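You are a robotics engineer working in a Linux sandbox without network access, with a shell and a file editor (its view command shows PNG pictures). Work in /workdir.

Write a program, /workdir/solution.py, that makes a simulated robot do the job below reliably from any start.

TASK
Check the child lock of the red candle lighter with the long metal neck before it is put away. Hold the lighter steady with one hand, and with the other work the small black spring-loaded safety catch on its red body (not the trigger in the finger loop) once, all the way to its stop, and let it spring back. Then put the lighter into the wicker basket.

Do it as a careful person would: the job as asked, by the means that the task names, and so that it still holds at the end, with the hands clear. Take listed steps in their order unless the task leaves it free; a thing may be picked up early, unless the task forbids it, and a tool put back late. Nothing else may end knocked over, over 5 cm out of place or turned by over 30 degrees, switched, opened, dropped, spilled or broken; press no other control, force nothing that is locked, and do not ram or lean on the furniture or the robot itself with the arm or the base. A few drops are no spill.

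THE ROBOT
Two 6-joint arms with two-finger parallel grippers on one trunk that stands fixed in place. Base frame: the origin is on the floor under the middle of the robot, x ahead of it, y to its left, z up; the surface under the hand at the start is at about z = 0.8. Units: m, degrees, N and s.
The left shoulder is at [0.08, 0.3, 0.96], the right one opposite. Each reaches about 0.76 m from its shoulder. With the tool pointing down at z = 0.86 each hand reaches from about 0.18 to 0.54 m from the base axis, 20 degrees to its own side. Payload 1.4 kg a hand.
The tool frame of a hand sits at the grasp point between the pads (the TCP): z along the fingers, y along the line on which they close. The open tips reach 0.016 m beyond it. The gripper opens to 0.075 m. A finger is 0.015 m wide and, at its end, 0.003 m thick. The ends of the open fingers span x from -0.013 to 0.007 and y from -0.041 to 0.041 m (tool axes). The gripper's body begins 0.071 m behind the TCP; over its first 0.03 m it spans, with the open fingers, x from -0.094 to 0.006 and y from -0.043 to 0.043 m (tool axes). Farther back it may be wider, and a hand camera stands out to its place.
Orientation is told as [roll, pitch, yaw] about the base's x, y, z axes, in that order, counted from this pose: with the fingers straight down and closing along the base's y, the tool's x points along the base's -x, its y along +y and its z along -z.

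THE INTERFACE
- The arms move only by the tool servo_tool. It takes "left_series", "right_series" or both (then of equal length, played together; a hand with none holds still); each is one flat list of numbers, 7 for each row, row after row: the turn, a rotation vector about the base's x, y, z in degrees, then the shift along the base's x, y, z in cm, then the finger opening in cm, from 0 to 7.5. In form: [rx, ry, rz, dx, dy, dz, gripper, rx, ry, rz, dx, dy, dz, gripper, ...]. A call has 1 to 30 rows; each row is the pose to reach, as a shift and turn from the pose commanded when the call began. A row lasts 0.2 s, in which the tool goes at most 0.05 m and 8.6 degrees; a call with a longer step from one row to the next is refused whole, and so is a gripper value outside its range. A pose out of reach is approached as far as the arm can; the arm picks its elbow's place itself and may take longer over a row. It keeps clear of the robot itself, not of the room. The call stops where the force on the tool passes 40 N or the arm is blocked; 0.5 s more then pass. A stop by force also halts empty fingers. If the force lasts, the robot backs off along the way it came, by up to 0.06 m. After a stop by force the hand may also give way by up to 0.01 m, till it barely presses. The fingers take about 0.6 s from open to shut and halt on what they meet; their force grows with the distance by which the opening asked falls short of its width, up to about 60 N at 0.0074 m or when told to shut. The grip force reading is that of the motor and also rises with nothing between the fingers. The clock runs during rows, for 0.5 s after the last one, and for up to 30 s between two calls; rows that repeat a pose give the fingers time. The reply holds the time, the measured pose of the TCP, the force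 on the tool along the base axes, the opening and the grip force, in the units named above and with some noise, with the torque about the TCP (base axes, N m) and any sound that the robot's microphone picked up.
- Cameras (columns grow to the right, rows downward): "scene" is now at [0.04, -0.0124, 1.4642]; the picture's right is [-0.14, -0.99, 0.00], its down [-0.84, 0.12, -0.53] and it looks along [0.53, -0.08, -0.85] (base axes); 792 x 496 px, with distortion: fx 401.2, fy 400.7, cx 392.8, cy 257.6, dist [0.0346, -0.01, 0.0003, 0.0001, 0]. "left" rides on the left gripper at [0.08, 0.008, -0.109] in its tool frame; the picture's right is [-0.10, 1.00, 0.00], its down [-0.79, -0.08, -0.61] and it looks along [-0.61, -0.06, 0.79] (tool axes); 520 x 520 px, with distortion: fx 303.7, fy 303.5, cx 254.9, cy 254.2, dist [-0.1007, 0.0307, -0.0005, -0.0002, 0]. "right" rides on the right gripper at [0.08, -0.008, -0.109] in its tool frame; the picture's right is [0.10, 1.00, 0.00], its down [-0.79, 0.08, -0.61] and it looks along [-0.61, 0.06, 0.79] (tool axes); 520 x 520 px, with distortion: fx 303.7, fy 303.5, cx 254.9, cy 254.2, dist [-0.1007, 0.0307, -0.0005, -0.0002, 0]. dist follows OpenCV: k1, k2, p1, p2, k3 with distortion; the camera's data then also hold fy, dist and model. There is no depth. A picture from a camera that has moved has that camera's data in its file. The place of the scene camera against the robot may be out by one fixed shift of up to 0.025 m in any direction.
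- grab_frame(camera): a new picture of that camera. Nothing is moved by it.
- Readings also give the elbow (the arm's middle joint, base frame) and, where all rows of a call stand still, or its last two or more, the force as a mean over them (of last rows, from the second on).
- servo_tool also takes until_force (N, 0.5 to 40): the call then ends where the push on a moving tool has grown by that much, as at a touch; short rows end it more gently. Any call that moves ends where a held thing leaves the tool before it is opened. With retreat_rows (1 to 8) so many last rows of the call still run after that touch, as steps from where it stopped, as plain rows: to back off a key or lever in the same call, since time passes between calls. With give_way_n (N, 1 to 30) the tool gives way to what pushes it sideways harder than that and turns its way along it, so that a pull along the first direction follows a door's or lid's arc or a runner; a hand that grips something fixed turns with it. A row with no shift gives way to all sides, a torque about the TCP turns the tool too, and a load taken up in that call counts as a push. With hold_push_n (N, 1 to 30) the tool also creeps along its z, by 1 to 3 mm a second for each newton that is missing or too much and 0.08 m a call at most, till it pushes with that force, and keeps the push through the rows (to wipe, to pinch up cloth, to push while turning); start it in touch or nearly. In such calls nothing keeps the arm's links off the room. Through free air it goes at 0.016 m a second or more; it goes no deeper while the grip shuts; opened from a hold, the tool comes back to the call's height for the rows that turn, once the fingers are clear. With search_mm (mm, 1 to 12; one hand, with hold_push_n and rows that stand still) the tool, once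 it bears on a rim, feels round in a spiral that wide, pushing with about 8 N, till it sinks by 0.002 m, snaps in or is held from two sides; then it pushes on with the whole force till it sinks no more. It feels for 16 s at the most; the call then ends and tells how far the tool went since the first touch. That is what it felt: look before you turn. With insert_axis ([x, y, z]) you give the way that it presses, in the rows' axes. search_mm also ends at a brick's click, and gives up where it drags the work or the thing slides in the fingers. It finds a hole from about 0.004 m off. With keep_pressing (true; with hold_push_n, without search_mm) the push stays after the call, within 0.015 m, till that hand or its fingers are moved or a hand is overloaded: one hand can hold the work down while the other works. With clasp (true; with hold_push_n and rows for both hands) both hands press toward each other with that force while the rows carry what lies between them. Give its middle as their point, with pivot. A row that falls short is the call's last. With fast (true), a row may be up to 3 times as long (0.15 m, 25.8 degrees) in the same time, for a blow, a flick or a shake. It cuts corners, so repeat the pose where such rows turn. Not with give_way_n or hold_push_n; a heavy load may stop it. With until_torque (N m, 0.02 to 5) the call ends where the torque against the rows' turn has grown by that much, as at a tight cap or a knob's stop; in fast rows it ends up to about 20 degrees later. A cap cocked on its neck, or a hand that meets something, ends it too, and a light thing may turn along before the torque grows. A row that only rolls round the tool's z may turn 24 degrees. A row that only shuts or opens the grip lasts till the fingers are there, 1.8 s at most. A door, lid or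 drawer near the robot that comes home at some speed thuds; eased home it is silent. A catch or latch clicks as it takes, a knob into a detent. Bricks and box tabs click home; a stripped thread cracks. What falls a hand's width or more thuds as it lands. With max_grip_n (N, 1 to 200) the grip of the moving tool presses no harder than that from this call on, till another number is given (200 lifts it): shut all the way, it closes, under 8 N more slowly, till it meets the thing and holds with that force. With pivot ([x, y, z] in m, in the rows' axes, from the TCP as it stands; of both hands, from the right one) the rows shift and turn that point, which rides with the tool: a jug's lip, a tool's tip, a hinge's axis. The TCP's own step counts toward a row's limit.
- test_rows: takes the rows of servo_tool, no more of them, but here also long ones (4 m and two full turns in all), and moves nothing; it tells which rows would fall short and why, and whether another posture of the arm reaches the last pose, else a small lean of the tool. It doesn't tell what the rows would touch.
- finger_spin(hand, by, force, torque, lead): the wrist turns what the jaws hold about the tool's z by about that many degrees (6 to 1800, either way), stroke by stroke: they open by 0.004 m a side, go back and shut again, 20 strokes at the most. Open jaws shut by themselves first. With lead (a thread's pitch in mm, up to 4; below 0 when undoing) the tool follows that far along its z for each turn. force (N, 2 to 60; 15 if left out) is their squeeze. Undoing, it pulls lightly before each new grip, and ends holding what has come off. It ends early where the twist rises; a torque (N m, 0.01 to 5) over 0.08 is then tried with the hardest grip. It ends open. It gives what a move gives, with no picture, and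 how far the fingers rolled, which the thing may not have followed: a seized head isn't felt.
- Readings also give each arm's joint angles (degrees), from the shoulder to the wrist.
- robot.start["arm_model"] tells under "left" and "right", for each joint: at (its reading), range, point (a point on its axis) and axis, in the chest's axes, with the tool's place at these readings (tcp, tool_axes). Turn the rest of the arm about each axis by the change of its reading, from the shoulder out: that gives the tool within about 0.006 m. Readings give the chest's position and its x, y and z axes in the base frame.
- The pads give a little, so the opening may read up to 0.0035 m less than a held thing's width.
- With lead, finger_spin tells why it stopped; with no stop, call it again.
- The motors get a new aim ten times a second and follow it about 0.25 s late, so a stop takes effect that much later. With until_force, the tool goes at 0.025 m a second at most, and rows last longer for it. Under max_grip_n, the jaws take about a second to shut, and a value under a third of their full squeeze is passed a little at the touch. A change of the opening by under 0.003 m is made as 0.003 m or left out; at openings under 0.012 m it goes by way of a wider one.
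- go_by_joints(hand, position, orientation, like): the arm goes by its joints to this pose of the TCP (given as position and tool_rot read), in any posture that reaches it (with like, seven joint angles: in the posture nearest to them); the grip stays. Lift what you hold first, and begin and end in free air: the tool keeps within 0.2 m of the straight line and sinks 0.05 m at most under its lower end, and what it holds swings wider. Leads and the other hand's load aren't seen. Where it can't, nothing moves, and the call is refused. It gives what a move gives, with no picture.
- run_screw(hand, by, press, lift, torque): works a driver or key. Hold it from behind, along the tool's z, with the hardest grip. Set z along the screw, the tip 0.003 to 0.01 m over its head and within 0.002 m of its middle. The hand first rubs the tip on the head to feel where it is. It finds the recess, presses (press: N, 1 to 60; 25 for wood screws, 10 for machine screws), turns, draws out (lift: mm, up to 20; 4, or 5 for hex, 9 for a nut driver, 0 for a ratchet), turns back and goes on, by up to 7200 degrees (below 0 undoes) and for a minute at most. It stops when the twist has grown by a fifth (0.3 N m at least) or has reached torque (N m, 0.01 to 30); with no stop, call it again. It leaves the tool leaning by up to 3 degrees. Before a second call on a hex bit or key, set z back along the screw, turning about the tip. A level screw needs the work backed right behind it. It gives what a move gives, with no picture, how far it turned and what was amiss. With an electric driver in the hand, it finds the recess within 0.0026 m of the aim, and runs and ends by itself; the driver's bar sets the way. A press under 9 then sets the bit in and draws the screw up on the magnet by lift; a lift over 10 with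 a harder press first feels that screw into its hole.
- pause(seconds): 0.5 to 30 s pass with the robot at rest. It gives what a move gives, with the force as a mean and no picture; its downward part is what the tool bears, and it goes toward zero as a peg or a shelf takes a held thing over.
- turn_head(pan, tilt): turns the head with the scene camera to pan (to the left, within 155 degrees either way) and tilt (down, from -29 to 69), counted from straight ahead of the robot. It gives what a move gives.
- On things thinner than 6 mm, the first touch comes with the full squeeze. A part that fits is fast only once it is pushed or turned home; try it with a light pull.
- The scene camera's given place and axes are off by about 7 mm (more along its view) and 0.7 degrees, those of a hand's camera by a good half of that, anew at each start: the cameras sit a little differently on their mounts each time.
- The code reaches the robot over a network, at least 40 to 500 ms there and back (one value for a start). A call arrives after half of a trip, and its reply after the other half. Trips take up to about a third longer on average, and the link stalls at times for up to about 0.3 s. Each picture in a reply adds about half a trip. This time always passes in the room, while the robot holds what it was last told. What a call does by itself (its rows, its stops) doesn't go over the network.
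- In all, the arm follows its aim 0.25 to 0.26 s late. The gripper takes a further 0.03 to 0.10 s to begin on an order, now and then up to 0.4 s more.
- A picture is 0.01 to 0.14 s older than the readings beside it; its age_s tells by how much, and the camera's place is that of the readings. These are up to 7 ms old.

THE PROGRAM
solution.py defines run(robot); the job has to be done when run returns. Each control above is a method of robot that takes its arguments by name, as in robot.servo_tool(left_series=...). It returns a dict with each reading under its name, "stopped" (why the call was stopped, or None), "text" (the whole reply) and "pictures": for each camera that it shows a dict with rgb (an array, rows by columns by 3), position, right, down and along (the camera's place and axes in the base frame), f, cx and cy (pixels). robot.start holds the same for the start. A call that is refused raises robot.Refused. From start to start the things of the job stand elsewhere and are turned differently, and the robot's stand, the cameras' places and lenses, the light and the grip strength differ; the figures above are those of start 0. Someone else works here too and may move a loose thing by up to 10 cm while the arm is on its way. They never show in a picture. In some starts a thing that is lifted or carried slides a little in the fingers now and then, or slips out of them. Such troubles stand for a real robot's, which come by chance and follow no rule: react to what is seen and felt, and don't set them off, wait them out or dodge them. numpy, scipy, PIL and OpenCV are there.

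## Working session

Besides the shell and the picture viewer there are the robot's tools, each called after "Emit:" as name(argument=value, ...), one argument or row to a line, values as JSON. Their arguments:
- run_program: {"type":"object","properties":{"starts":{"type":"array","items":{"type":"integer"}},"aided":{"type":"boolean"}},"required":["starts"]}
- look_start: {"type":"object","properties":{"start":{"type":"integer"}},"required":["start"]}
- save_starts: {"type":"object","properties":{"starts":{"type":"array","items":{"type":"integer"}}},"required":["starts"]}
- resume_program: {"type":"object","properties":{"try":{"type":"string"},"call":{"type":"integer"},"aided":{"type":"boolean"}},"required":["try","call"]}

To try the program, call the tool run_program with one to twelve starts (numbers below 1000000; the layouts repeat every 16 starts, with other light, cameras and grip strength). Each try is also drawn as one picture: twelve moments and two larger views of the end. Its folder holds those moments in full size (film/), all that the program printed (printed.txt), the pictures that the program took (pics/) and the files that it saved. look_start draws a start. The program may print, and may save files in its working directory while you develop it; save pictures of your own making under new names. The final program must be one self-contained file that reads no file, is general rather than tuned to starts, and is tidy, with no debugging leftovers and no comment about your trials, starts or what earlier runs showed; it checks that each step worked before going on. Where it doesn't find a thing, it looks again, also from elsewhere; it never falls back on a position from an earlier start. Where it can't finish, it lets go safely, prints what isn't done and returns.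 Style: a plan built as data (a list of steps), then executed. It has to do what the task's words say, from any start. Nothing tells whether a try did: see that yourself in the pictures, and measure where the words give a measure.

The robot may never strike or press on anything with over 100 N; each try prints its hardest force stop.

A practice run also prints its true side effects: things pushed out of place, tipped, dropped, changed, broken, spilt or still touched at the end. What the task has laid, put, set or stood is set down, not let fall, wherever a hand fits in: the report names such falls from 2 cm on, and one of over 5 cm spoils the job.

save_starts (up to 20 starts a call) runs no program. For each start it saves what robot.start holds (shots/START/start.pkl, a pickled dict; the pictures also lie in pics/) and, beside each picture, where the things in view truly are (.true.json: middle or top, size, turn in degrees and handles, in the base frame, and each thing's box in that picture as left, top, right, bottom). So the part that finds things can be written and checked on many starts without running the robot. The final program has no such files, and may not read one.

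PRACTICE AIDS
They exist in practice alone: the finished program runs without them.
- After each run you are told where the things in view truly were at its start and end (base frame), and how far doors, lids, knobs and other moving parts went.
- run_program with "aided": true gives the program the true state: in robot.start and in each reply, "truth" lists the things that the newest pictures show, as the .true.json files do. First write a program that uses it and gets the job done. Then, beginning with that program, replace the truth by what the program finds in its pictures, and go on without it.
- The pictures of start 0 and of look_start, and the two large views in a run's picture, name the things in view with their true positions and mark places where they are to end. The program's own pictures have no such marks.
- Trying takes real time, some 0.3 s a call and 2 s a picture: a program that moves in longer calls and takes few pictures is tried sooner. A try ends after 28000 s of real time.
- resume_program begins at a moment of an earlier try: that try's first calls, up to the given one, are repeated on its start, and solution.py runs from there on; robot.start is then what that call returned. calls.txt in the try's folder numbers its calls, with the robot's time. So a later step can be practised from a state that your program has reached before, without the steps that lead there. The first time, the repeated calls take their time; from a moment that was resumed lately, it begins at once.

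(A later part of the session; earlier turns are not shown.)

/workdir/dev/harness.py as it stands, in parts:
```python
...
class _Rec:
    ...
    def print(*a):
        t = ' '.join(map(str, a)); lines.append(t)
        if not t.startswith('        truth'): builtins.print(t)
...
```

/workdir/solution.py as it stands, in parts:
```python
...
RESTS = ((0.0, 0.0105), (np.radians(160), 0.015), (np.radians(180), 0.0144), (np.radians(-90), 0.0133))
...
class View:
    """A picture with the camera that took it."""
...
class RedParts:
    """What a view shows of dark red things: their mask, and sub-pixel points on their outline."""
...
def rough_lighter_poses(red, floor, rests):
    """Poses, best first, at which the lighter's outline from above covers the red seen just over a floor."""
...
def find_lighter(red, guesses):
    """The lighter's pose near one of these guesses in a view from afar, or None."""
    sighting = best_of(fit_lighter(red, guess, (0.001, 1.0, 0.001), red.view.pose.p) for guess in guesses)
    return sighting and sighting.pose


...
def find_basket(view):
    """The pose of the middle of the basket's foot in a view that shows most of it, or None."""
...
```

Emit:
run_program(
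  starts=[332,333,334,335,336,337,338,339,340,341,344,345],
)

```text
start 332: the program ran to its end; ended at 89 s after 56 calls; force stops 0; side effects: none; picture: runs/035_start332/film.png
truly, at the start (base frame, m): candle lighter middle [0.384, 0.028, 0.81], turned -77.0 degrees; lighter safety button middle [0.386, 0.079, 0.823], slid to -0.0 (shut 0.0, open 0.012); wicker basket middle [0.649, -0.136, 0.865], turned 92.0 degrees; candle snuffer middle [0.402, -0.5, 0.824], turned 0.0 degrees; stylus middle [0.593, 0.32, 0.805], turned 8.0 degrees; first table drawer middle [0.454, 0.317, 0.682], slid to 0.0 (shut 0.0, open 0.34); sponge middle [0.57, -0.42, 0.816]; lighter trigger middle [0.364, 0.075, 0.81], slid to -0.0 (shut 0.0, open 0.008); second table drawer middle [0.454, -0.155, 0.682], slid to 0.0 (shut 0.0, open 0.34); lid middle [0.58, 0.5, 0.848], turned -80.0 degrees; clay mask jar middle [0.58, 0.5, 0.825], turned -80.0 degrees; makeup brush middle [0.64, 0.415, 0.816], turned 4.0 degrees; drinking glass middle [0.55, -0.6, 0.855], turned 0.0 degrees; screw-top bubble bath bottle middle [0.74, -0.37, 0.891], turned -90.0 degrees; lid middle [0.74, -0.37, 0.978], turned -90.0 degrees; third table drawer middle [0.454, -0.627, 0.682], slid to 0.0 (shut 0.0, open 0.34)
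truly, at the end (base frame, m): candle lighter middle [0.667, -0.142, 0.818], turned -93.0 degrees; lighter safety button middle [0.683, -0.094, 0.831], slid to -0.0 (shut 0.0, open 0.012); wicker basket middle [0.649, -0.136, 0.865], turned 92.0 degrees; candle snuffer middle [0.402, -0.5, 0.824], turned 0.0 degrees; first table drawer middle [0.454, 0.317, 0.682], slid to 0.0 (shut 0.0, open 0.34); sponge middle [0.57, -0.42, 0.816]; stylus middle [0.593, 0.32, 0.805], turned 8.0 degrees; lid middle [0.58, 0.5, 0.848], turned -80.0 degrees; second table drawer middle [0.454, -0.155, 0.682], slid to 0.0 (shut 0.0, open 0.34); drinking glass middle [0.55, -0.6, 0.855], turned 0.0 degrees; makeup brush middle [0.64, 0.415, 0.816], turned 4.0 degrees; lid middle [0.74, -0.37, 0.978], turned -90.0 degrees; third table drawer middle [0.454, -0.627, 0.682], slid to 0.0 (shut 0.0, open 0.34); screw-top bubble bath bottle middle [0.74, -0.37, 0.891], turned -90.0 degrees; lighter trigger middle [0.661, -0.091, 0.818], slid to -0.0 (shut 0.0, open 0.008)
truly, parts that move: lighter safety button slides from 0 (shut) to 12 (open) mm: -0 at the start, -0 to 12 on the way, -0 at the end; first table drawer slides from 0 (shut) to 340 (open) mm: 0 at the start, 0 to 0 on the way, 0 at the end; lighter trigger slides from 0 (shut) to 8 (open) mm: -0 at the start, -0 to -0 on the way, -0 at the end; second table drawer slides from 0 (shut) to 340 (open) mm: 0 at the start, 0 to 0 on the way, 0 at the end; third table drawer slides from 0 (shut) to 340 (open) mm: 0 at the start, 0 to 0 on the way, 0 at the end
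Done.

start 333: the program ran to its end; ended at 122 s after 73 calls; force stops 0; side effects: none; picture: runs/035_start333/film.png
truly, at the start (base frame, m): candle lighter middle [0.327, -0.027, 0.81], turned -109.0 degrees; lighter safety button middle [0.355, 0.016, 0.823], slid to -0.0 (shut 0.0, open 0.012); wicker basket middle [0.62, -0.02, 0.865], turned 90.0 degrees; candle snuffer middle [0.402, -0.45, 0.824], turned 0.0 degrees; sponge middle [0.57, -0.37, 0.816]; first table drawer middle [0.454, 0.367, 0.682], slid to 0.0 (shut 0.0, open 0.34); stylus middle [0.593, 0.37, 0.805], turned 8.0 degrees; second table drawer middle [0.454, -0.105, 0.682], slid to 0.0 (shut 0.0, open 0.34); lighter trigger middle [0.334, 0.024, 0.81], slid to -0.0 (shut 0.0, open 0.008); drinking glass middle [0.55, -0.55, 0.855], turned 0.0 degrees; lid middle [0.58, 0.55, 0.848], turned -80.0 degrees; clay mask jar middle [0.58, 0.55, 0.825], turned -80.0 degrees; third table drawer middle [0.454, -0.577, 0.682], slid to 0.0 (shut 0.0, open 0.34); screw-top bubble bath bottle middle [0.74, -0.32, 0.891], turned -90.0 degrees; lid middle [0.74, -0.32, 0.978], turned -90.0 degrees; candle lid middle [0.8, 0.18, 0.806], turned 0.0 degrees
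truly, at the end (base frame, m): candle lighter middle [0.651, -0.024, 0.818], turned -92.0 degrees; lighter safety button middle [0.666, 0.025, 0.831], slid to -0.0 (shut 0.0, open 0.012); wicker basket middle [0.62, -0.02, 0.865], turned 90.0 degrees; candle snuffer middle [0.402, -0.45, 0.824], turned 0.0 degrees; sponge middle [0.57, -0.37, 0.816]; first table drawer middle [0.454, 0.367, 0.682], slid to 0.0 (shut 0.0, open 0.34); stylus middle [0.593, 0.37, 0.805], turned 8.0 degrees; drinking glass middle [0.55, -0.55, 0.855], turned 0.0 degrees; second table drawer middle [0.454, -0.105, 0.682], slid to 0.0 (shut 0.0, open 0.34); third table drawer middle [0.454, -0.577, 0.682], slid to 0.0 (shut 0.0, open 0.34); makeup brush middle [0.64, 0.465, 0.816], turned 4.0 degrees; lid middle [0.74, -0.32, 0.978], turned -90.0 degrees; screw-top bubble bath bottle middle [0.74, -0.32, 0.891], turned -90.0 degrees; lighter trigger middle [0.643, 0.027, 0.818], slid to -0.0 (shut 0.0, open 0.008)
truly, parts that move: lighter safety button slides from 0 (shut) to 12 (open) mm: -0 at the start, -0 to 12 on the way, -0 at the end; first table drawer slides from 0 (shut) to 340 (open) mm: 0 at the start, 0 to 0 on the way, 0 at the end; second table drawer slides from 0 (shut) to 340 (open) mm: 0 at the start, 0 to 0 on the way, 0 at the end; lighter trigger slides from 0 (shut) to 8 (open) mm: -0 at the start, -0 to -0 on the way, -0 at the end; third table drawer slides from 0 (shut) to 340 (open) mm: 0 at the start, 0 to 0 on the way, 0 at the end
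Trouble in 'hold the lighter steady': the lighter isn't where it was last seen
Done.

start 334: the program ran to its end; ended at 104 s after 67 calls; force stops 0; side effects: none; picture: runs/035_start334/film.png
truly, at the start (base frame, m): candle lighter middle [0.294, -0.037, 0.81], turned 101.0 degrees; lighter safety button middle [0.291, -0.087, 0.823], slid to -0.0 (shut 0.0, open 0.012); wicker basket middle [0.56, 0.013, 0.865], turned -180.0 degrees; candle snuffer middle [0.352, -0.4, 0.824], turned 0.0 degrees; sponge middle [0.52, -0.32, 0.816]; stylus middle [0.543, 0.42, 0.805], turned 8.0 degrees; drinking glass middle [0.5, -0.5, 0.855], turned 0.0 degrees; first table drawer middle [0.404, 0.417, 0.682], slid to 0.0 (shut 0.0, open 0.34); lighter trigger middle [0.313, -0.084, 0.81], slid to -0.0 (shut 0.0, open 0.008); screw-top bubble bath bottle middle [0.69, -0.27, 0.891], turned -90.0 degrees; third table drawer middle [0.404, -0.527, 0.682], slid to 0.0 (shut 0.0, open 0.34); lid middle [0.69, -0.27, 0.978], turned -90.0 degrees; makeup brush middle [0.59, 0.515, 0.816], turned 4.0 degrees; second table drawer middle [0.404, -0.055, 0.682], slid to 0.0 (shut 0.0, open 0.34); lid middle [0.53, 0.6, 0.848], turned -80.0 degrees; clay mask jar middle [0.53, 0.6, 0.825], turned -80.0 degrees
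truly, at the end (base frame, m): candle lighter middle [0.579, -0.001, 0.818], turned -165.0 degrees; lighter safety button middle [0.629, 0.0, 0.831], slid to -0.0 (shut 0.0, open 0.012); wicker basket middle [0.56, 0.013, 0.865], turned -180.0 degrees; candle snuffer middle [0.352, -0.4, 0.824], turned 0.0 degrees; sponge middle [0.52, -0.32, 0.816]; drinking glass middle [0.5, -0.5, 0.855], turned 0.0 degrees; stylus middle [0.543, 0.42, 0.805], turned 8.0 degrees; first table drawer middle [0.404, 0.417, 0.682], slid to 0.0 (shut 0.0, open 0.34); third table drawer middle [0.404, -0.527, 0.682], slid to 0.0 (shut 0.0, open 0.34); lid middle [0.53, 0.6, 0.848], turned -80.0 degrees; clay mask jar middle [0.53, 0.6, 0.825], turned -80.0 degrees; lid middle [0.69, -0.27, 0.978], turned -90.0 degrees; makeup brush middle [0.59, 0.515, 0.816], turned 4.0 degrees; screw-top bubble bath bottle middle [0.69, -0.27, 0.891], turned -90.0 degrees; second table drawer middle [0.404, -0.055, 0.682], slid to 0.0 (shut 0.0, open 0.34); towel warmer door middle [0.637, -0.586, 0.999], turned to 0.0 degrees (shut 0.0, open 110.0)
truly, parts that move: lighter safety button slides from 0 (shut) to 12 (open) mm: -0 at the start, -0 to 12 on the way, -0 at the end; first table drawer slides from 0 (shut) to 340 (open) mm: 0 at the start, 0 to 0 on the way, 0 at the end; lighter trigger slides from 0 (shut) to 8 (open) mm: -0 at the start, -0 to -0 on the way, -0 at the end; third table drawer slides from 0 (shut) to 340 (open) mm: 0 at the start, 0 to 0 on the way, 0 at the end; second table drawer slides from 0 (shut) to 340 (open) mm: 0 at the start, 0 to 0 on the way, 0 at the end; towel warmer door turns from 0 (shut) to 110 (open) degrees: 0 at the start, 0 to 0 on the way, 0 at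 the end
Done.

start 335: the program ran to its end; ended at 141 s after 74 calls; force stops 0; side effects: none; picture: runs/035_start335/film.png
truly, at the start (base frame, m): candle lighter middle [0.245, -0.051, 0.81], turned 69.0 degrees; lighter safety button middle [0.216, -0.092, 0.823], slid to -0.0 (shut 0.0, open 0.012); wicker basket middle [0.54, -0.014, 0.865], turned -96.0 degrees; sponge middle [0.52, -0.37, 0.816]; candle snuffer middle [0.352, -0.45, 0.824], turned 0.0 degrees; stylus middle [0.543, 0.37, 0.805], turned 8.0 degrees; first table drawer middle [0.404, 0.367, 0.682], slid to 0.0 (shut 0.0, open 0.34); lighter trigger middle [0.236, -0.101, 0.81], slid to -0.0 (shut 0.0, open 0.008); drinking glass middle [0.5, -0.55, 0.855], turned 0.0 degrees; second table drawer middle [0.404, -0.105, 0.682], slid to 0.0 (shut 0.0, open 0.34); lid middle [0.53, 0.55, 0.848], turned -80.0 degrees; makeup brush middle [0.59, 0.465, 0.816], turned 4.0 degrees; clay mask jar middle [0.53, 0.55, 0.825], turned -80.0 degrees; screw-top bubble bath bottle middle [0.69, -0.32, 0.891], turned -90.0 degrees; lid middle [0.69, -0.32, 0.978], turned -90.0 degrees; third table drawer middle [0.404, -0.577, 0.682], slid to 0.0 (shut 0.0, open 0.34)
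truly, at the end (base frame, m): candle lighter middle [0.575, -0.022, 0.818], turned 88.0 degrees; lighter safety button middle [0.56, -0.07, 0.831], slid to -0.0 (shut 0.0, open 0.012); wicker basket middle [0.54, -0.014, 0.865], turned -96.0 degrees; candle snuffer middle [0.352, -0.45, 0.824], turned 0.0 degrees; sponge middle [0.52, -0.37, 0.816]; stylus middle [0.543, 0.37, 0.805], turned 8.0 degrees; first table drawer middle [0.404, 0.367, 0.682], slid to 0.0 (shut 0.0, open 0.34); drinking glass middle [0.5, -0.55, 0.855], turned 0.0 degrees; lid middle [0.53, 0.55, 0.848], turned -80.0 degrees; clay mask jar middle [0.53, 0.55, 0.825], turned -80.0 degrees; makeup brush middle [0.59, 0.465, 0.816], turned 4.0 degrees; second table drawer middle [0.404, -0.105, 0.682], slid to 0.0 (shut 0.0, open 0.34); third table drawer middle [0.404, -0.577, 0.682], slid to 0.0 (shut 0.0, open 0.34); lid middle [0.69, -0.32, 0.978], turned -90.0 degrees; screw-top bubble bath bottle middle [0.69, -0.32, 0.891], turned -90.0 degrees; lighter trigger middle [0.582, -0.072, 0.818], slid to -0.0 (shut 0.0, open 0.008)
truly, parts that move: lighter safety button slides from 0 (shut) to 12 (open) mm: -0 at the start, -0 to 12 on the way, -0 at the end; first table drawer slides from 0 (shut) to 340 (open) mm: 0 at the start, 0 to 0 on the way, 0 at the end; lighter trigger slides from 0 (shut) to 8 (open) mm: -0 at the start, -0 to -0 on the way, -0 at the end; second table drawer slides from 0 (shut) to 340 (open) mm: 0 at the start, 0 to 0 on the way, 0 at the end; third table drawer slides from 0 (shut) to 340 (open) mm: 0 at the start, 0 to 0 on the way, 0 at the end; towel warmer door turns from 0 (shut) to 110 (open) degrees: 0 at the start, 0 to 0 on the way, 0 at the end
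Done.

start 336: the program ran to its end; ended at 89 s after 54 calls; force stops 0; side effects: none; picture: runs/035_start336/film.png
truly, at the start (base frame, m): candle lighter middle [0.341, 0.056, 0.81], turned 101.0 degrees; lighter safety button middle [0.337, 0.006, 0.823], slid to -0.0 (shut 0.0, open 0.012); wicker basket middle [0.67, 0.03, 0.865], turned 90.0 degrees; candle snuffer middle [0.452, -0.4, 0.824], turned 0.0 degrees; sponge middle [0.62, -0.32, 0.816]; first table drawer middle [0.504, 0.417, 0.682], slid to 0.0 (shut 0.0, open 0.34); drinking glass middle [0.6, -0.5, 0.855], turned 0.0 degrees; lighter trigger middle [0.36, 0.009, 0.81], slid to -0.0 (shut 0.0, open 0.008); third table drawer middle [0.504, -0.527, 0.682], slid to 0.0 (shut 0.0, open 0.34); second table drawer middle [0.504, -0.055, 0.682], slid to 0.0 (shut 0.0, open 0.34); lid middle [0.63, 0.6, 0.848], turned -80.0 degrees; clay mask jar middle [0.63, 0.6, 0.825], turned -80.0 degrees; screw-top bubble bath bottle middle [0.79, -0.27, 0.891], turned -90.0 degrees; makeup brush middle [0.69, 0.515, 0.816], turned 4.0 degrees; lid middle [0.79, -0.27, 0.978], turned -90.0 degrees
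truly, at the end (base frame, m): candle lighter middle [0.676, 0.022, 0.818], turned -84.0 degrees; lighter safety button middle [0.684, 0.072, 0.831], slid to -0.0 (shut 0.0, open 0.012); wicker basket middle [0.67, 0.03, 0.865], turned 90.0 degrees; candle snuffer middle [0.452, -0.4, 0.824], turned 0.0 degrees; sponge middle [0.62, -0.32, 0.816]; first table drawer middle [0.504, 0.417, 0.682], slid to 0.0 (shut 0.0, open 0.34); drinking glass middle [0.6, -0.5, 0.855], turned 0.0 degrees; stylus middle [0.643, 0.42, 0.805], turned 8.0 degrees; third table drawer middle [0.504, -0.527, 0.682], slid to 0.0 (shut 0.0, open 0.34); lid middle [0.63, 0.6, 0.848], turned -80.0 degrees; second table drawer middle [0.504, -0.055, 0.682], slid to 0.0 (shut 0.0, open 0.34); clay mask jar middle [0.63, 0.6, 0.825], turned -80.0 degrees; lighter trigger middle [0.662, 0.071, 0.818], slid to -0.0 (shut 0.0, open 0.008); makeup brush middle [0.69, 0.515, 0.816], turned 4.0 degrees
truly, parts that move: lighter safety button slides from 0 (shut) to 12 (open) mm: -0 at the start, -0 to 12 on the way, -0 at the end; first table drawer slides from 0 (shut) to 340 (open) mm: 0 at the start, 0 to 0 on the way, 0 at the end; lighter trigger slides from 0 (shut) to 8 (open) mm: -0 at the start, -0 to -0 on the way, -0 at the end; third table drawer slides from 0 (shut) to 340 (open) mm: 0 at the start, 0 to 0 on the way, 0 at the end; second table drawer slides from 0 (shut) to 340 (open) mm: 0 at the start, 0 to 0 on the way, 0 at the end
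Done.

start 337: the program ran to its end; ended at 136 s after 79 calls; force stops 0; side effects: none; picture: runs/035_start337/film.png
truly, at the start (base frame, m): candle lighter middle [0.382, -0.088, 0.81], turned -115.0 degrees; lighter safety button middle [0.415, -0.049, 0.823], slid to -0.0 (shut 0.0, open 0.012); wicker basket middle [0.67, -0.02, 0.865], turned 90.0 degrees; candle snuffer middle [0.452, -0.45, 0.824], turned 0.0 degrees; first table drawer middle [0.504, 0.367, 0.682], slid to 0.0 (shut 0.0, open 0.34); sponge middle [0.62, -0.37, 0.816]; stylus middle [0.643, 0.37, 0.805], turned 8.0 degrees; lighter trigger middle [0.395, -0.038, 0.81], slid to -0.0 (shut 0.0, open 0.008); second table drawer middle [0.504, -0.105, 0.682], slid to 0.0 (shut 0.0, open 0.34); drinking glass middle [0.6, -0.55, 0.855], turned 0.0 degrees; lid middle [0.63, 0.55, 0.848], turned -80.0 degrees; clay mask jar middle [0.63, 0.55, 0.825], turned -80.0 degrees; third table drawer middle [0.504, -0.577, 0.682], slid to 0.0 (shut 0.0, open 0.34); makeup brush middle [0.69, 0.465, 0.816], turned 4.0 degrees; screw-top bubble bath bottle middle [0.79, -0.32, 0.891], turned -90.0 degrees; lid middle [0.79, -0.32, 0.978], turned -90.0 degrees
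truly, at the end (base frame, m): candle lighter middle [0.694, -0.017, 0.818], turned -102.0 degrees; lighter safety button middle [0.718, 0.028, 0.831], slid to -0.0 (shut 0.0, open 0.012); wicker basket middle [0.67, -0.02, 0.865], turned 90.0 degrees; candle snuffer middle [0.452, -0.45, 0.824], turned 0.0 degrees; sponge middle [0.62, -0.37, 0.816]; first table drawer middle [0.504, 0.367, 0.682], slid to 0.0 (shut 0.0, open 0.34); stylus middle [0.643, 0.37, 0.805], turned 8.0 degrees; drinking glass middle [0.6, -0.55, 0.855], turned 0.0 degrees; second table drawer middle [0.504, -0.105, 0.682], slid to 0.0 (shut 0.0, open 0.34); lid middle [0.63, 0.55, 0.848], turned -80.0 degrees; third table drawer middle [0.504, -0.577, 0.682], slid to 0.0 (shut 0.0, open 0.34); clay mask jar middle [0.63, 0.55, 0.825], turned -80.0 degrees; makeup brush middle [0.69, 0.465, 0.816], turned 4.0 degrees
truly, parts that move: lighter safety button slides from 0 (shut) to 12 (open) mm: -0 at the start, -0 to 12 on the way, -0 at the end; first table drawer slides from 0 (shut) to 340 (open) mm: 0 at the start, 0 to 0 on the way, 0 at the end; lighter trigger slides from 0 (shut) to 8 (open) mm: -0 at the start, -0 to -0 on the way, -0 at the end; second table drawer slides from 0 (shut) to 340 (open) mm: 0 at the start, 0 to 0 on the way, 0 at the end; third table drawer slides from 0 (shut) to 340 (open) mm: 0 at the start, 0 to 0 on the way, 0 at the end
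Trouble in 'make room for both hands': the lighter has been moved
Done.

start 338: the program ran to its end; ended at 175 s after 99 calls; force stops 0; side effects: none; picture: runs/035_start338/film.png
truly, at the start (base frame, m): candle lighter middle [0.363, -0.017, 0.81], turned 104.0 degrees; lighter safety button middle [0.361, -0.068, 0.823], slid to -0.0 (shut 0.0, open 0.012); wicker basket middle [0.57, -0.02, 0.865], turned 90.0 degrees; sponge middle [0.52, -0.37, 0.816]; candle snuffer middle [0.352, -0.45, 0.824], turned 0.0 degrees; first table drawer middle [0.404, 0.367, 0.682], slid to 0.0 (shut 0.0, open 0.34); lighter trigger middle [0.383, -0.064, 0.81], slid to -0.0 (shut 0.0, open 0.008); drinking glass middle [0.5, -0.55, 0.855], turned 0.0 degrees; second table drawer middle [0.404, -0.105, 0.682], slid to 0.0 (shut 0.0, open 0.34); lid middle [0.53, 0.55, 0.848], turned -80.0 degrees; makeup brush middle [0.59, 0.465, 0.816], turned 4.0 degrees; screw-top bubble bath bottle middle [0.69, -0.32, 0.891], turned -90.0 degrees; clay mask jar middle [0.53, 0.55, 0.825], turned -80.0 degrees; lid middle [0.69, -0.32, 0.978], turned -90.0 degrees; third table drawer middle [0.404, -0.577, 0.682], slid to 0.0 (shut 0.0, open 0.34); candle lid middle [0.75, 0.18, 0.806], turned 0.0 degrees
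truly, at the end (base frame, m): candle lighter middle [0.603, -0.028, 0.818], turned 91.0 degrees; lighter safety button middle [0.591, -0.078, 0.831], slid to -0.0 (shut 0.0, open 0.012); wicker basket middle [0.57, -0.02, 0.865], turned 90.0 degrees; candle snuffer middle [0.352, -0.45, 0.824], turned 0.0 degrees; sponge middle [0.52, -0.37, 0.816]; stylus middle [0.543, 0.37, 0.805], turned 8.0 degrees; first table drawer middle [0.404, 0.367, 0.682], slid to 0.0 (shut 0.0, open 0.34); drinking glass middle [0.5, -0.55, 0.855], turned 0.0 degrees; lid middle [0.53, 0.55, 0.848], turned -80.0 degrees; clay mask jar middle [0.53, 0.55, 0.825], turned -80.0 degrees; second table drawer middle [0.404, -0.105, 0.682], slid to 0.0 (shut 0.0, open 0.34); makeup brush middle [0.59, 0.465, 0.816], turned 4.0 degrees; lid middle [0.69, -0.32, 0.978], turned -90.0 degrees; screw-top bubble bath bottle middle [0.69, -0.32, 0.891], turned -90.0 degrees; third table drawer middle [0.404, -0.577, 0.682], slid to 0.0 (shut 0.0, open 0.34); lighter trigger middle [0.613, -0.079, 0.818], slid to -0.0 (shut 0.0, open 0.008)
truly, parts that move: lighter safety button slides from 0 (shut) to 12 (open) mm: -0 at the start, -0 to 12 on the way, -0 at the end; first table drawer slides from 0 (shut) to 340 (open) mm: 0 at the start, 0 to 0 on the way, 0 at the end; lighter trigger slides from 0 (shut) to 8 (open) mm: -0 at the start, -0 to -0 on the way, -0 at the end; second table drawer slides from 0 (shut) to 340 (open) mm: 0 at the start, 0 to 0 on the way, 0 at the end; third table drawer slides from 0 (shut) to 340 (open) mm: 0 at the start, 0 to 0 on the way, 0 at the end; towel warmer door turns from 0 (shut) to 110 (open) degrees: 0 at the start, 0 to 0 on the way, 0 at the end
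Trouble in 'make room for both hands': the lighter isn't where it was last seen
Trouble in 'carry it over the basket': the lighter has slipped out of the fingers
Done.

start 339: the program ran to its end; ended at 88 s after 59 calls; force stops 0; side effects: none; picture: runs/035_start339/film.png
truly, at the start (base frame, m): candle lighter middle [0.313, -0.056, 0.81], turned 94.0 degrees; lighter safety button middle [0.303, -0.106, 0.823], slid to -0.0 (shut 0.0, open 0.012); wicker basket middle [0.57, -0.07, 0.865], turned 90.0 degrees; stylus middle [0.543, 0.32, 0.805], turned 8.0 degrees; first table drawer middle [0.404, 0.317, 0.682], slid to 0.0 (shut 0.0, open 0.34); lighter trigger middle [0.325, -0.106, 0.81], slid to -0.0 (shut 0.0, open 0.008); candle snuffer middle [0.352, -0.5, 0.824], turned 0.0 degrees; lid middle [0.53, 0.5, 0.848], turned -80.0 degrees; clay mask jar middle [0.53, 0.5, 0.825], turned -80.0 degrees; sponge middle [0.52, -0.42, 0.816]; makeup brush middle [0.59, 0.415, 0.816], turned 4.0 degrees; second table drawer middle [0.404, -0.155, 0.682], slid to 0.0 (shut 0.0, open 0.34); drinking glass middle [0.5, -0.6, 0.855], turned 0.0 degrees; screw-top bubble bath bottle middle [0.69, -0.37, 0.891], turned -90.0 degrees; third table drawer middle [0.404, -0.627, 0.682], slid to 0.0 (shut 0.0, open 0.34); candle lid middle [0.75, 0.13, 0.806], turned 0.0 degrees
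truly, at the end (base frame, m): candle lighter middle [0.59, -0.075, 0.818], turned 93.0 degrees; lighter safety button middle [0.579, -0.124, 0.831], slid to -0.0 (shut 0.0, open 0.012); wicker basket middle [0.57, -0.07, 0.865], turned 90.0 degrees; candle snuffer middle [0.352, -0.5, 0.824], turned 0.0 degrees; sponge middle [0.52, -0.42, 0.816]; stylus middle [0.543, 0.32, 0.805], turned 8.0 degrees; first table drawer middle [0.404, 0.317, 0.682], slid to 0.0 (shut 0.0, open 0.34); second table drawer middle [0.404, -0.155, 0.682], slid to 0.0 (shut 0.0, open 0.34); makeup brush middle [0.59, 0.415, 0.816], turned 4.0 degrees; drinking glass middle [0.5, -0.6, 0.855], turned 0.0 degrees; lighter trigger middle [0.602, -0.125, 0.818], slid to -0.0 (shut 0.0, open 0.008); screw-top bubble bath bottle middle [0.69, -0.37, 0.891], turned -90.0 degrees; lid middle [0.69, -0.37, 0.978], turned -90.0 degrees; third table drawer middle [0.404, -0.627, 0.682], slid to 0.0 (shut 0.0, open 0.34)
truly, parts that move: lighter safety button slides from 0 (shut) to 12 (open) mm: -0 at the start, -0 to 12 on the way, -0 at the end; first table drawer slides from 0 (shut) to 340 (open) mm: 0 at the start, 0 to 0 on the way, 0 at the end; lighter trigger slides from 0 (shut) to 8 (open) mm: -0 at the start, -0 to -0 on the way, -0 at the end; second table drawer slides from 0 (shut) to 340 (open) mm: 0 at the start, 0 to 0 on the way, 0 at the end; third table drawer slides from 0 (shut) to 340 (open) mm: 0 at the start, 0 to 0 on the way, 0 at the end
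Done.

start 340: the program ran to its end; ended at 120 s after 76 calls; force stops 0; side effects: none; picture: runs/035_start340/film.png
truly, at the start (base frame, m): candle lighter middle [0.329, -0.053, 0.81], turned -153.0 degrees; lighter safety button middle [0.379, -0.042, 0.823], slid to -0.0 (shut 0.0, open 0.012); wicker basket middle [0.594, -0.089, 0.865], turned -88.0 degrees; first table drawer middle [0.454, 0.317, 0.682], slid to 0.0 (shut 0.0, open 0.34); stylus middle [0.593, 0.32, 0.805], turned 8.0 degrees; candle snuffer middle [0.402, -0.5, 0.824], turned 0.0 degrees; lid middle [0.58, 0.5, 0.848], turned -80.0 degrees; clay mask jar middle [0.58, 0.5, 0.825], turned -80.0 degrees; second table drawer middle [0.454, -0.155, 0.682], slid to 0.0 (shut 0.0, open 0.34); lighter trigger middle [0.37, -0.021, 0.81], slid to -0.0 (shut 0.0, open 0.008); sponge middle [0.57, -0.42, 0.816]; makeup brush middle [0.64, 0.415, 0.816], turned 4.0 degrees; drinking glass middle [0.55, -0.6, 0.855], turned 0.0 degrees; third table drawer middle [0.454, -0.627, 0.682], slid to 0.0 (shut 0.0, open 0.34); screw-top bubble bath bottle middle [0.74, -0.37, 0.891], turned -90.0 degrees; candle lid middle [0.8, 0.13, 0.806], turned 0.0 degrees
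truly, at the end (base frame, m): candle lighter middle [0.587, -0.088, 0.818], turned -89.0 degrees; lighter safety button middle [0.6, -0.038, 0.831], slid to -0.0 (shut 0.0, open 0.012); wicker basket middle [0.594, -0.089, 0.865], turned -88.0 degrees; candle snuffer middle [0.402, -0.5, 0.824], turned 0.0 degrees; first table drawer middle [0.454, 0.317, 0.682], slid to 0.0 (shut 0.0, open 0.34); sponge middle [0.57, -0.42, 0.816]; stylus middle [0.593, 0.32, 0.805], turned 8.0 degrees; lid middle [0.58, 0.5, 0.848], turned -80.0 degrees; second table drawer middle [0.454, -0.155, 0.682], slid to 0.0 (shut 0.0, open 0.34); drinking glass middle [0.55, -0.6, 0.855], turned 0.0 degrees; makeup brush middle [0.64, 0.415, 0.816], turned 4.0 degrees; lighter trigger middle [0.577, -0.037, 0.818], slid to -0.0 (shut 0.0, open 0.008); third table drawer middle [0.454, -0.627, 0.682], slid to 0.0 (shut 0.0, open 0.34); lid middle [0.74, -0.37, 0.978], turned -90.0 degrees; screw-top bubble bath bottle middle [0.74, -0.37, 0.891], turned -90.0 degrees
truly, parts that move: lighter safety button slides from 0 (shut) to 12 (open) mm: -0 at the start, -0 to 12 on the way, -0 at the end; first table drawer slides from 0 (shut) to 340 (open) mm: 0 at the start, 0 to 0 on the way, 0 at the end; second table drawer slides from 0 (shut) to 340 (open) mm: 0 at the start, 0 to 0 on the way, 0 at the end; lighter trigger slides from 0 (shut) to 8 (open) mm: -0 at the start, -0 to -0 on the way, -0 at the end; third table drawer slides from 0 (shut) to 340 (open) mm: 0 at the start, 0 to 0 on the way, 0 at the end
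Trouble in 'make room for both hands': the lighter has moved
Done.

start 341: the program ran to its end; ended at 141 s after 66 calls; force stops 0; side effects: none; picture: runs/035_start341/film.png
truly, at the start (base frame, m): candle lighter middle [0.409, -0.017, 0.81], turned 91.0 degrees; lighter safety button middle [0.397, -0.066, 0.823], slid to -0.0 (shut 0.0, open 0.012); wicker basket middle [0.59, -0.006, 0.865], turned 92.0 degrees; candle snuffer middle [0.402, -0.45, 0.824], turned 0.0 degrees; sponge middle [0.57, -0.37, 0.816]; first table drawer middle [0.454, 0.367, 0.682], slid to 0.0 (shut 0.0, open 0.34); stylus middle [0.593, 0.37, 0.805], turned 8.0 degrees; lighter trigger middle [0.419, -0.067, 0.81], slid to -0.0 (shut 0.0, open 0.008); second table drawer middle [0.454, -0.105, 0.682], slid to 0.0 (shut 0.0, open 0.34); drinking glass middle [0.55, -0.55, 0.855], turned 0.0 degrees; lid middle [0.58, 0.55, 0.848], turned -80.0 degrees; clay mask jar middle [0.58, 0.55, 0.825], turned -80.0 degrees; screw-top bubble bath bottle middle [0.74, -0.32, 0.891], turned -90.0 degrees; third table drawer middle [0.454, -0.577, 0.682], slid to 0.0 (shut 0.0, open 0.34); lid middle [0.74, -0.32, 0.978], turned -90.0 degrees; candle lid middle [0.8, 0.18, 0.806], turned 0.0 degrees
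truly, at the end (base frame, m): candle lighter middle [0.647, -0.007, 0.818], turned 97.0 degrees; lighter safety button middle [0.64, -0.057, 0.831], slid to -0.0 (shut 0.0, open 0.012); wicker basket middle [0.59, -0.006, 0.865], turned 91.0 degrees; candle snuffer middle [0.402, -0.45, 0.824], turned 0.0 degrees; sponge middle [0.57, -0.37, 0.816]; first table drawer middle [0.454, 0.367, 0.682], slid to 0.0 (shut 0.0, open 0.34); stylus middle [0.593, 0.37, 0.805], turned 8.0 degrees; drinking glass middle [0.55, -0.55, 0.855], turned 0.0 degrees; second table drawer middle [0.454, -0.105, 0.682], slid to 0.0 (shut 0.0, open 0.34); third table drawer middle [0.454, -0.577, 0.682], slid to 0.0 (shut 0.0, open 0.34); makeup brush middle [0.64, 0.465, 0.816], turned 4.0 degrees; lid middle [0.74, -0.32, 0.978], turned -90.0 degrees; screw-top bubble bath bottle middle [0.74, -0.32, 0.891], turned -90.0 degrees; lighter trigger middle [0.662, -0.056, 0.818], slid to -0.0 (shut 0.0, open 0.008)
truly, parts that move: lighter safety button slides from 0 (shut) to 12 (open) mm: -0 at the start, -0 to 12 on the way, -0 at the end; first table drawer slides from 0 (shut) to 340 (open) mm: 0 at the start, 0 to 0 on the way, 0 at the end; lighter trigger slides from 0 (shut) to 8 (open) mm: -0 at the start, -0 to -0 on the way, -0 at the end; second table drawer slides from 0 (shut) to 340 (open) mm: 0 at the start, 0 to 0 on the way, 0 at the end; third table drawer slides from 0 (shut) to 340 (open) mm: 0 at the start, 0 to 0 on the way, 0 at the end
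Done.

start 344: the program ran to its end; ended at 145 s after 88 calls; force stops 0; side effects: none; picture: runs/035_start344/film.png
truly, at the start (base frame, m): candle lighter middle [0.352, 0.121, 0.81], turned 49.0 degrees; lighter safety button middle [0.31, 0.093, 0.823], slid to -0.0 (shut 0.0, open 0.012); wicker basket middle [0.6, 0.001, 0.865], turned 86.0 degrees; candle snuffer middle [0.402, -0.45, 0.824], turned 0.0 degrees; sponge middle [0.57, -0.37, 0.816]; first table drawer middle [0.454, 0.367, 0.682], slid to 0.0 (shut 0.0, open 0.34); lighter trigger middle [0.326, 0.077, 0.81], slid to -0.0 (shut 0.0, open 0.008); second table drawer middle [0.454, -0.105, 0.682], slid to 0.0 (shut 0.0, open 0.34); drinking glass middle [0.55, -0.55, 0.855], turned 0.0 degrees; lid middle [0.58, 0.55, 0.848], turned -80.0 degrees; clay mask jar middle [0.58, 0.55, 0.825], turned -80.0 degrees; makeup brush middle [0.64, 0.465, 0.816], turned 4.0 degrees; screw-top bubble bath bottle middle [0.74, -0.32, 0.891], turned -90.0 degrees; third table drawer middle [0.454, -0.577, 0.682], slid to 0.0 (shut 0.0, open 0.34); lid middle [0.74, -0.32, 0.978], turned -90.0 degrees; candle lid middle [0.8, 0.18, 0.806], turned 0.0 degrees
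truly, at the end (base frame, m): candle lighter middle [0.638, -0.009, 0.818], turned 84.0 degrees; lighter safety button middle [0.62, -0.057, 0.831], slid to -0.0 (shut 0.0, open 0.012); wicker basket middle [0.6, 0.001, 0.865], turned 86.0 degrees; candle snuffer middle [0.402, -0.45, 0.824], turned 0.0 degrees; sponge middle [0.57, -0.37, 0.816]; first table drawer middle [0.454, 0.367, 0.682], slid to 0.0 (shut 0.0, open 0.34); stylus middle [0.593, 0.37, 0.805], turned 8.0 degrees; drinking glass middle [0.55, -0.55, 0.855], turned 0.0 degrees; second table drawer middle [0.454, -0.105, 0.682], slid to 0.0 (shut 0.0, open 0.34); third table drawer middle [0.454, -0.577, 0.682], slid to 0.0 (shut 0.0, open 0.34); makeup brush middle [0.64, 0.465, 0.816], turned 4.0 degrees; lid middle [0.74, -0.32, 0.978], turned -90.0 degrees; screw-top bubble bath bottle middle [0.74, -0.32, 0.891], turned -90.0 degrees; lighter trigger middle [0.642, -0.061, 0.818], slid to -0.0 (shut 0.0, open 0.008)
truly, parts that move: lighter safety button slides from 0 (shut) to 12 (open) mm: -0 at the start, -0 to 12 on the way, -0 at the end; first table drawer slides from 0 (shut) to 340 (open) mm: 0 at the start, 0 to 0 on the way, 0 at the end; lighter trigger slides from 0 (shut) to 8 (open) mm: -0 at the start, -0 to -0 on the way, -0 at the end; second table drawer slides from 0 (shut) to 340 (open) mm: 0 at the start, 0 to 0 on the way, 0 at the end; third table drawer slides from 0 (shut) to 340 (open) mm: 0 at the start, 0 to 0 on the way, 0 at the end
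Trouble in 'make room for both hands': the lighter isn't where it was last seen
Trouble in 'pick the lighter up': the lighter has slipped out of the fingers
Done.

start 345: the program ran to its end; ended at 137 s after 75 calls; force stops 0; side effects: none; picture: runs/035_start345/film.png
truly, at the start (base frame, m): candle lighter middle [0.329, 0.087, 0.81], turned -98.0 degrees; lighter safety button middle [0.349, 0.134, 0.823], slid to -0.0 (shut 0.0, open 0.012); wicker basket middle [0.575, -0.038, 0.865], turned -88.0 degrees; candle snuffer middle [0.402, -0.45, 0.824], turned 0.0 degrees; lighter trigger middle [0.328, 0.138, 0.81], slid to -0.0 (shut 0.0, open 0.008); sponge middle [0.57, -0.37, 0.816]; first table drawer middle [0.454, 0.367, 0.682], slid to 0.0 (shut 0.0, open 0.34); stylus middle [0.593, 0.37, 0.805], turned 8.0 degrees; second table drawer middle [0.454, -0.105, 0.682], slid to 0.0 (shut 0.0, open 0.34); drinking glass middle [0.55, -0.55, 0.855], turned 0.0 degrees; lid middle [0.58, 0.55, 0.848], turned -80.0 degrees; clay mask jar middle [0.58, 0.55, 0.825], turned -80.0 degrees; makeup brush middle [0.64, 0.465, 0.816], turned 4.0 degrees; screw-top bubble bath bottle middle [0.74, -0.32, 0.891], turned -90.0 degrees; third table drawer middle [0.454, -0.577, 0.682], slid to 0.0 (shut 0.0, open 0.34); lid middle [0.74, -0.32, 0.978], turned -90.0 degrees
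truly, at the end (base frame, m): candle lighter middle [0.581, -0.04, 0.818], turned -89.0 degrees; lighter safety button middle [0.593, 0.009, 0.831], slid to -0.0 (shut 0.0, open 0.012); wicker basket middle [0.575, -0.038, 0.865], turned -88.0 degrees; candle snuffer middle [0.402, -0.45, 0.824], turned 0.0 degrees; sponge middle [0.57, -0.37, 0.816]; first table drawer middle [0.454, 0.367, 0.682], slid to 0.0 (shut 0.0, open 0.34); stylus middle [0.593, 0.37, 0.805], turned 8.0 degrees; drinking glass middle [0.55, -0.55, 0.855], turned 0.0 degrees; lid middle [0.58, 0.55, 0.848], turned -80.0 degrees; second table drawer middle [0.454, -0.105, 0.682], slid to 0.0 (shut 0.0, open 0.34); third table drawer middle [0.454, -0.577, 0.682], slid to 0.0 (shut 0.0, open 0.34); makeup brush middle [0.64, 0.465, 0.816], turned 4.0 degrees; lid middle [0.74, -0.32, 0.978], turned -90.0 degrees; screw-top bubble bath bottle middle [0.74, -0.32, 0.891], turned -90.0 degrees; lighter trigger middle [0.571, 0.01, 0.818], slid to -0.0 (shut 0.0, open 0.008)
truly, parts that move: lighter safety button slides from 0 (shut) to 12 (open) mm: -0 at the start, -0 to 12 on the way, -0 at the end; lighter trigger slides from 0 (shut) to 8 (open) mm: -0 at the start, -0 to -0 on the way, -0 at the end; first table drawer slides from 0 (shut) to 340 (open) mm: 0 at the start, 0 to 0 on the way, 0 at the end; second table drawer slides from 0 (shut) to 340 (open) mm: 0 at the start, 0 to 0 on the way, 0 at the end; third table drawer slides from 0 (shut) to 340 (open) mm: 0 at the start, 0 to 0 on the way, 0 at the end
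Trouble in 'make room for both hands': the lighter has been moved
Done.
```

```bash
cd /workdir && cat > dev/f4.py <<'EOF'
exec(open('/workdir/dev/core.py').read())
def DBG(*a,**k): pass
for s in (333,337,338,340,344,345):
    out=[]; B=None
    for f in sorted(glob.glob(f'runs/035_start{s}/pics/*_scene.json'))[:6]:
        d=json.load(open(f)); d['rgb']=cv2.imread(f[:-4]+'png')[:,:,::-1]; v=View(d); B=B or find_basket(v); red=RedParts(v)
        L=find_lighter(red,rough_lighter_poses(red,B.p[2],RESTS[:1]))
        out.append(f.split('/')[-1][:3]+':'+('-' if L is None else '(%.0f,%.0f)'%tuple(L.p[:2]*1000)))
    print(s,*out)
EOF
python dev/f4.py; md5sum solution.py; cmp solution.py runs/035_start345/solution.py && echo same file
```

```text
333 000:(340,-1) 001:(340,-1) 010:(409,66) 014:(407,66) 029:(357,69) 033:(357,69)
337 000:(410,-89) 001:(411,-89) 006:- 008:(481,-116) 009:(482,-116) 013:(483,-116)
338 000:(340,-57) 001:(341,-57) 010:(382,-99) 014:- 017:(382,-99) 034:(305,-100)
340 000:(362,-75) 001:(362,-75) 006:(364,-76) 012:(380,-51) 016:(380,-51) 032:(345,-56)
344 000:(341,118) 001:(341,118) 010:(385,35) 031:(353,37) 066:(348,37) 080:(342,43)
345 000:(355,83) 001:(355,83) 006:(374,1) 009:(375,1) 010:(375,1) 014:(375,1)
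89f288533ccbf66d2110e2f0b0ce4501  solution.py
same file
```

View /workdir/runs/035_start338/film.png

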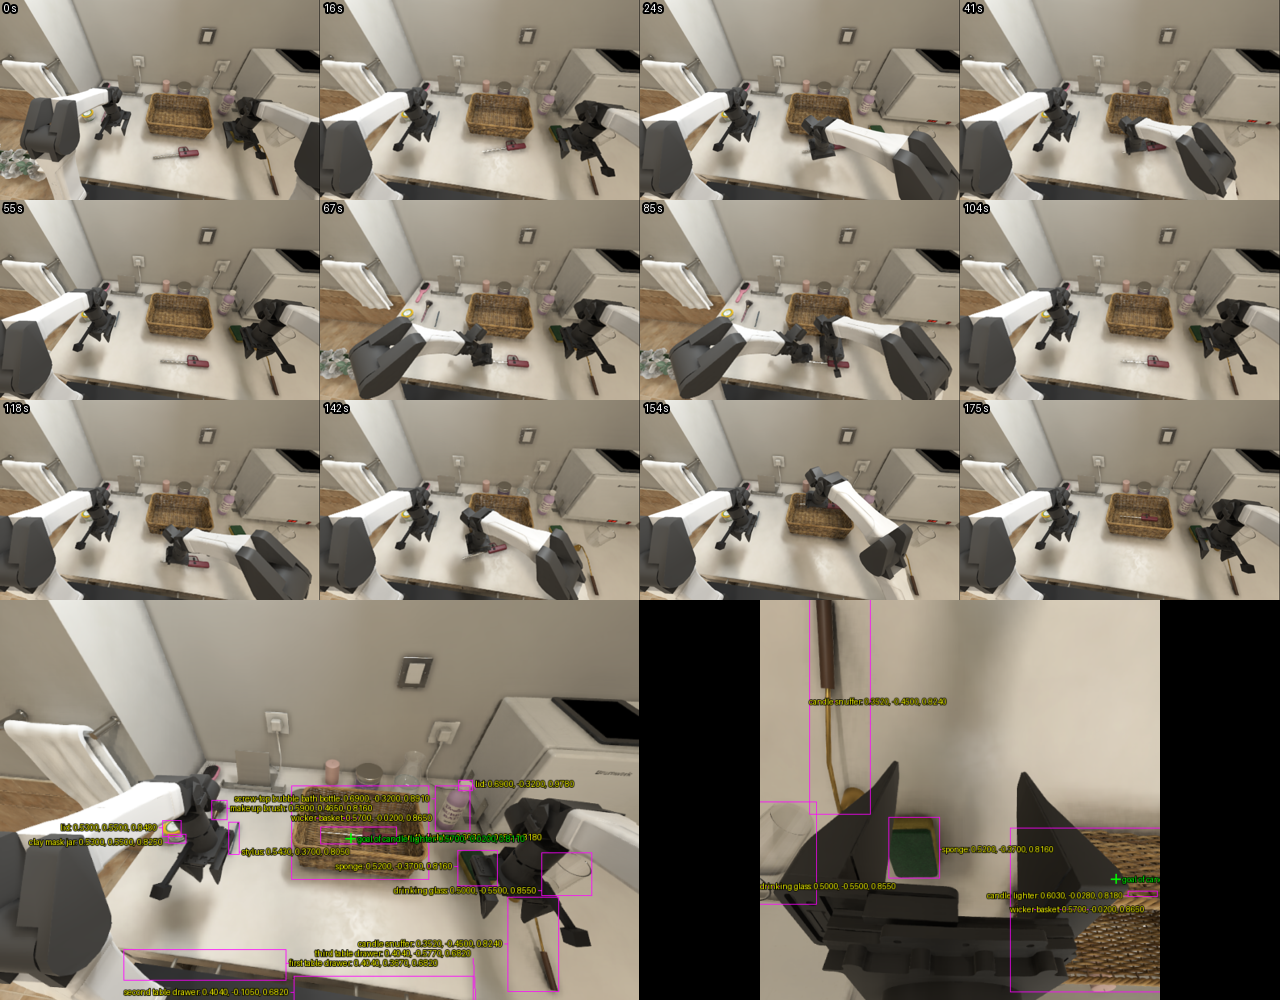

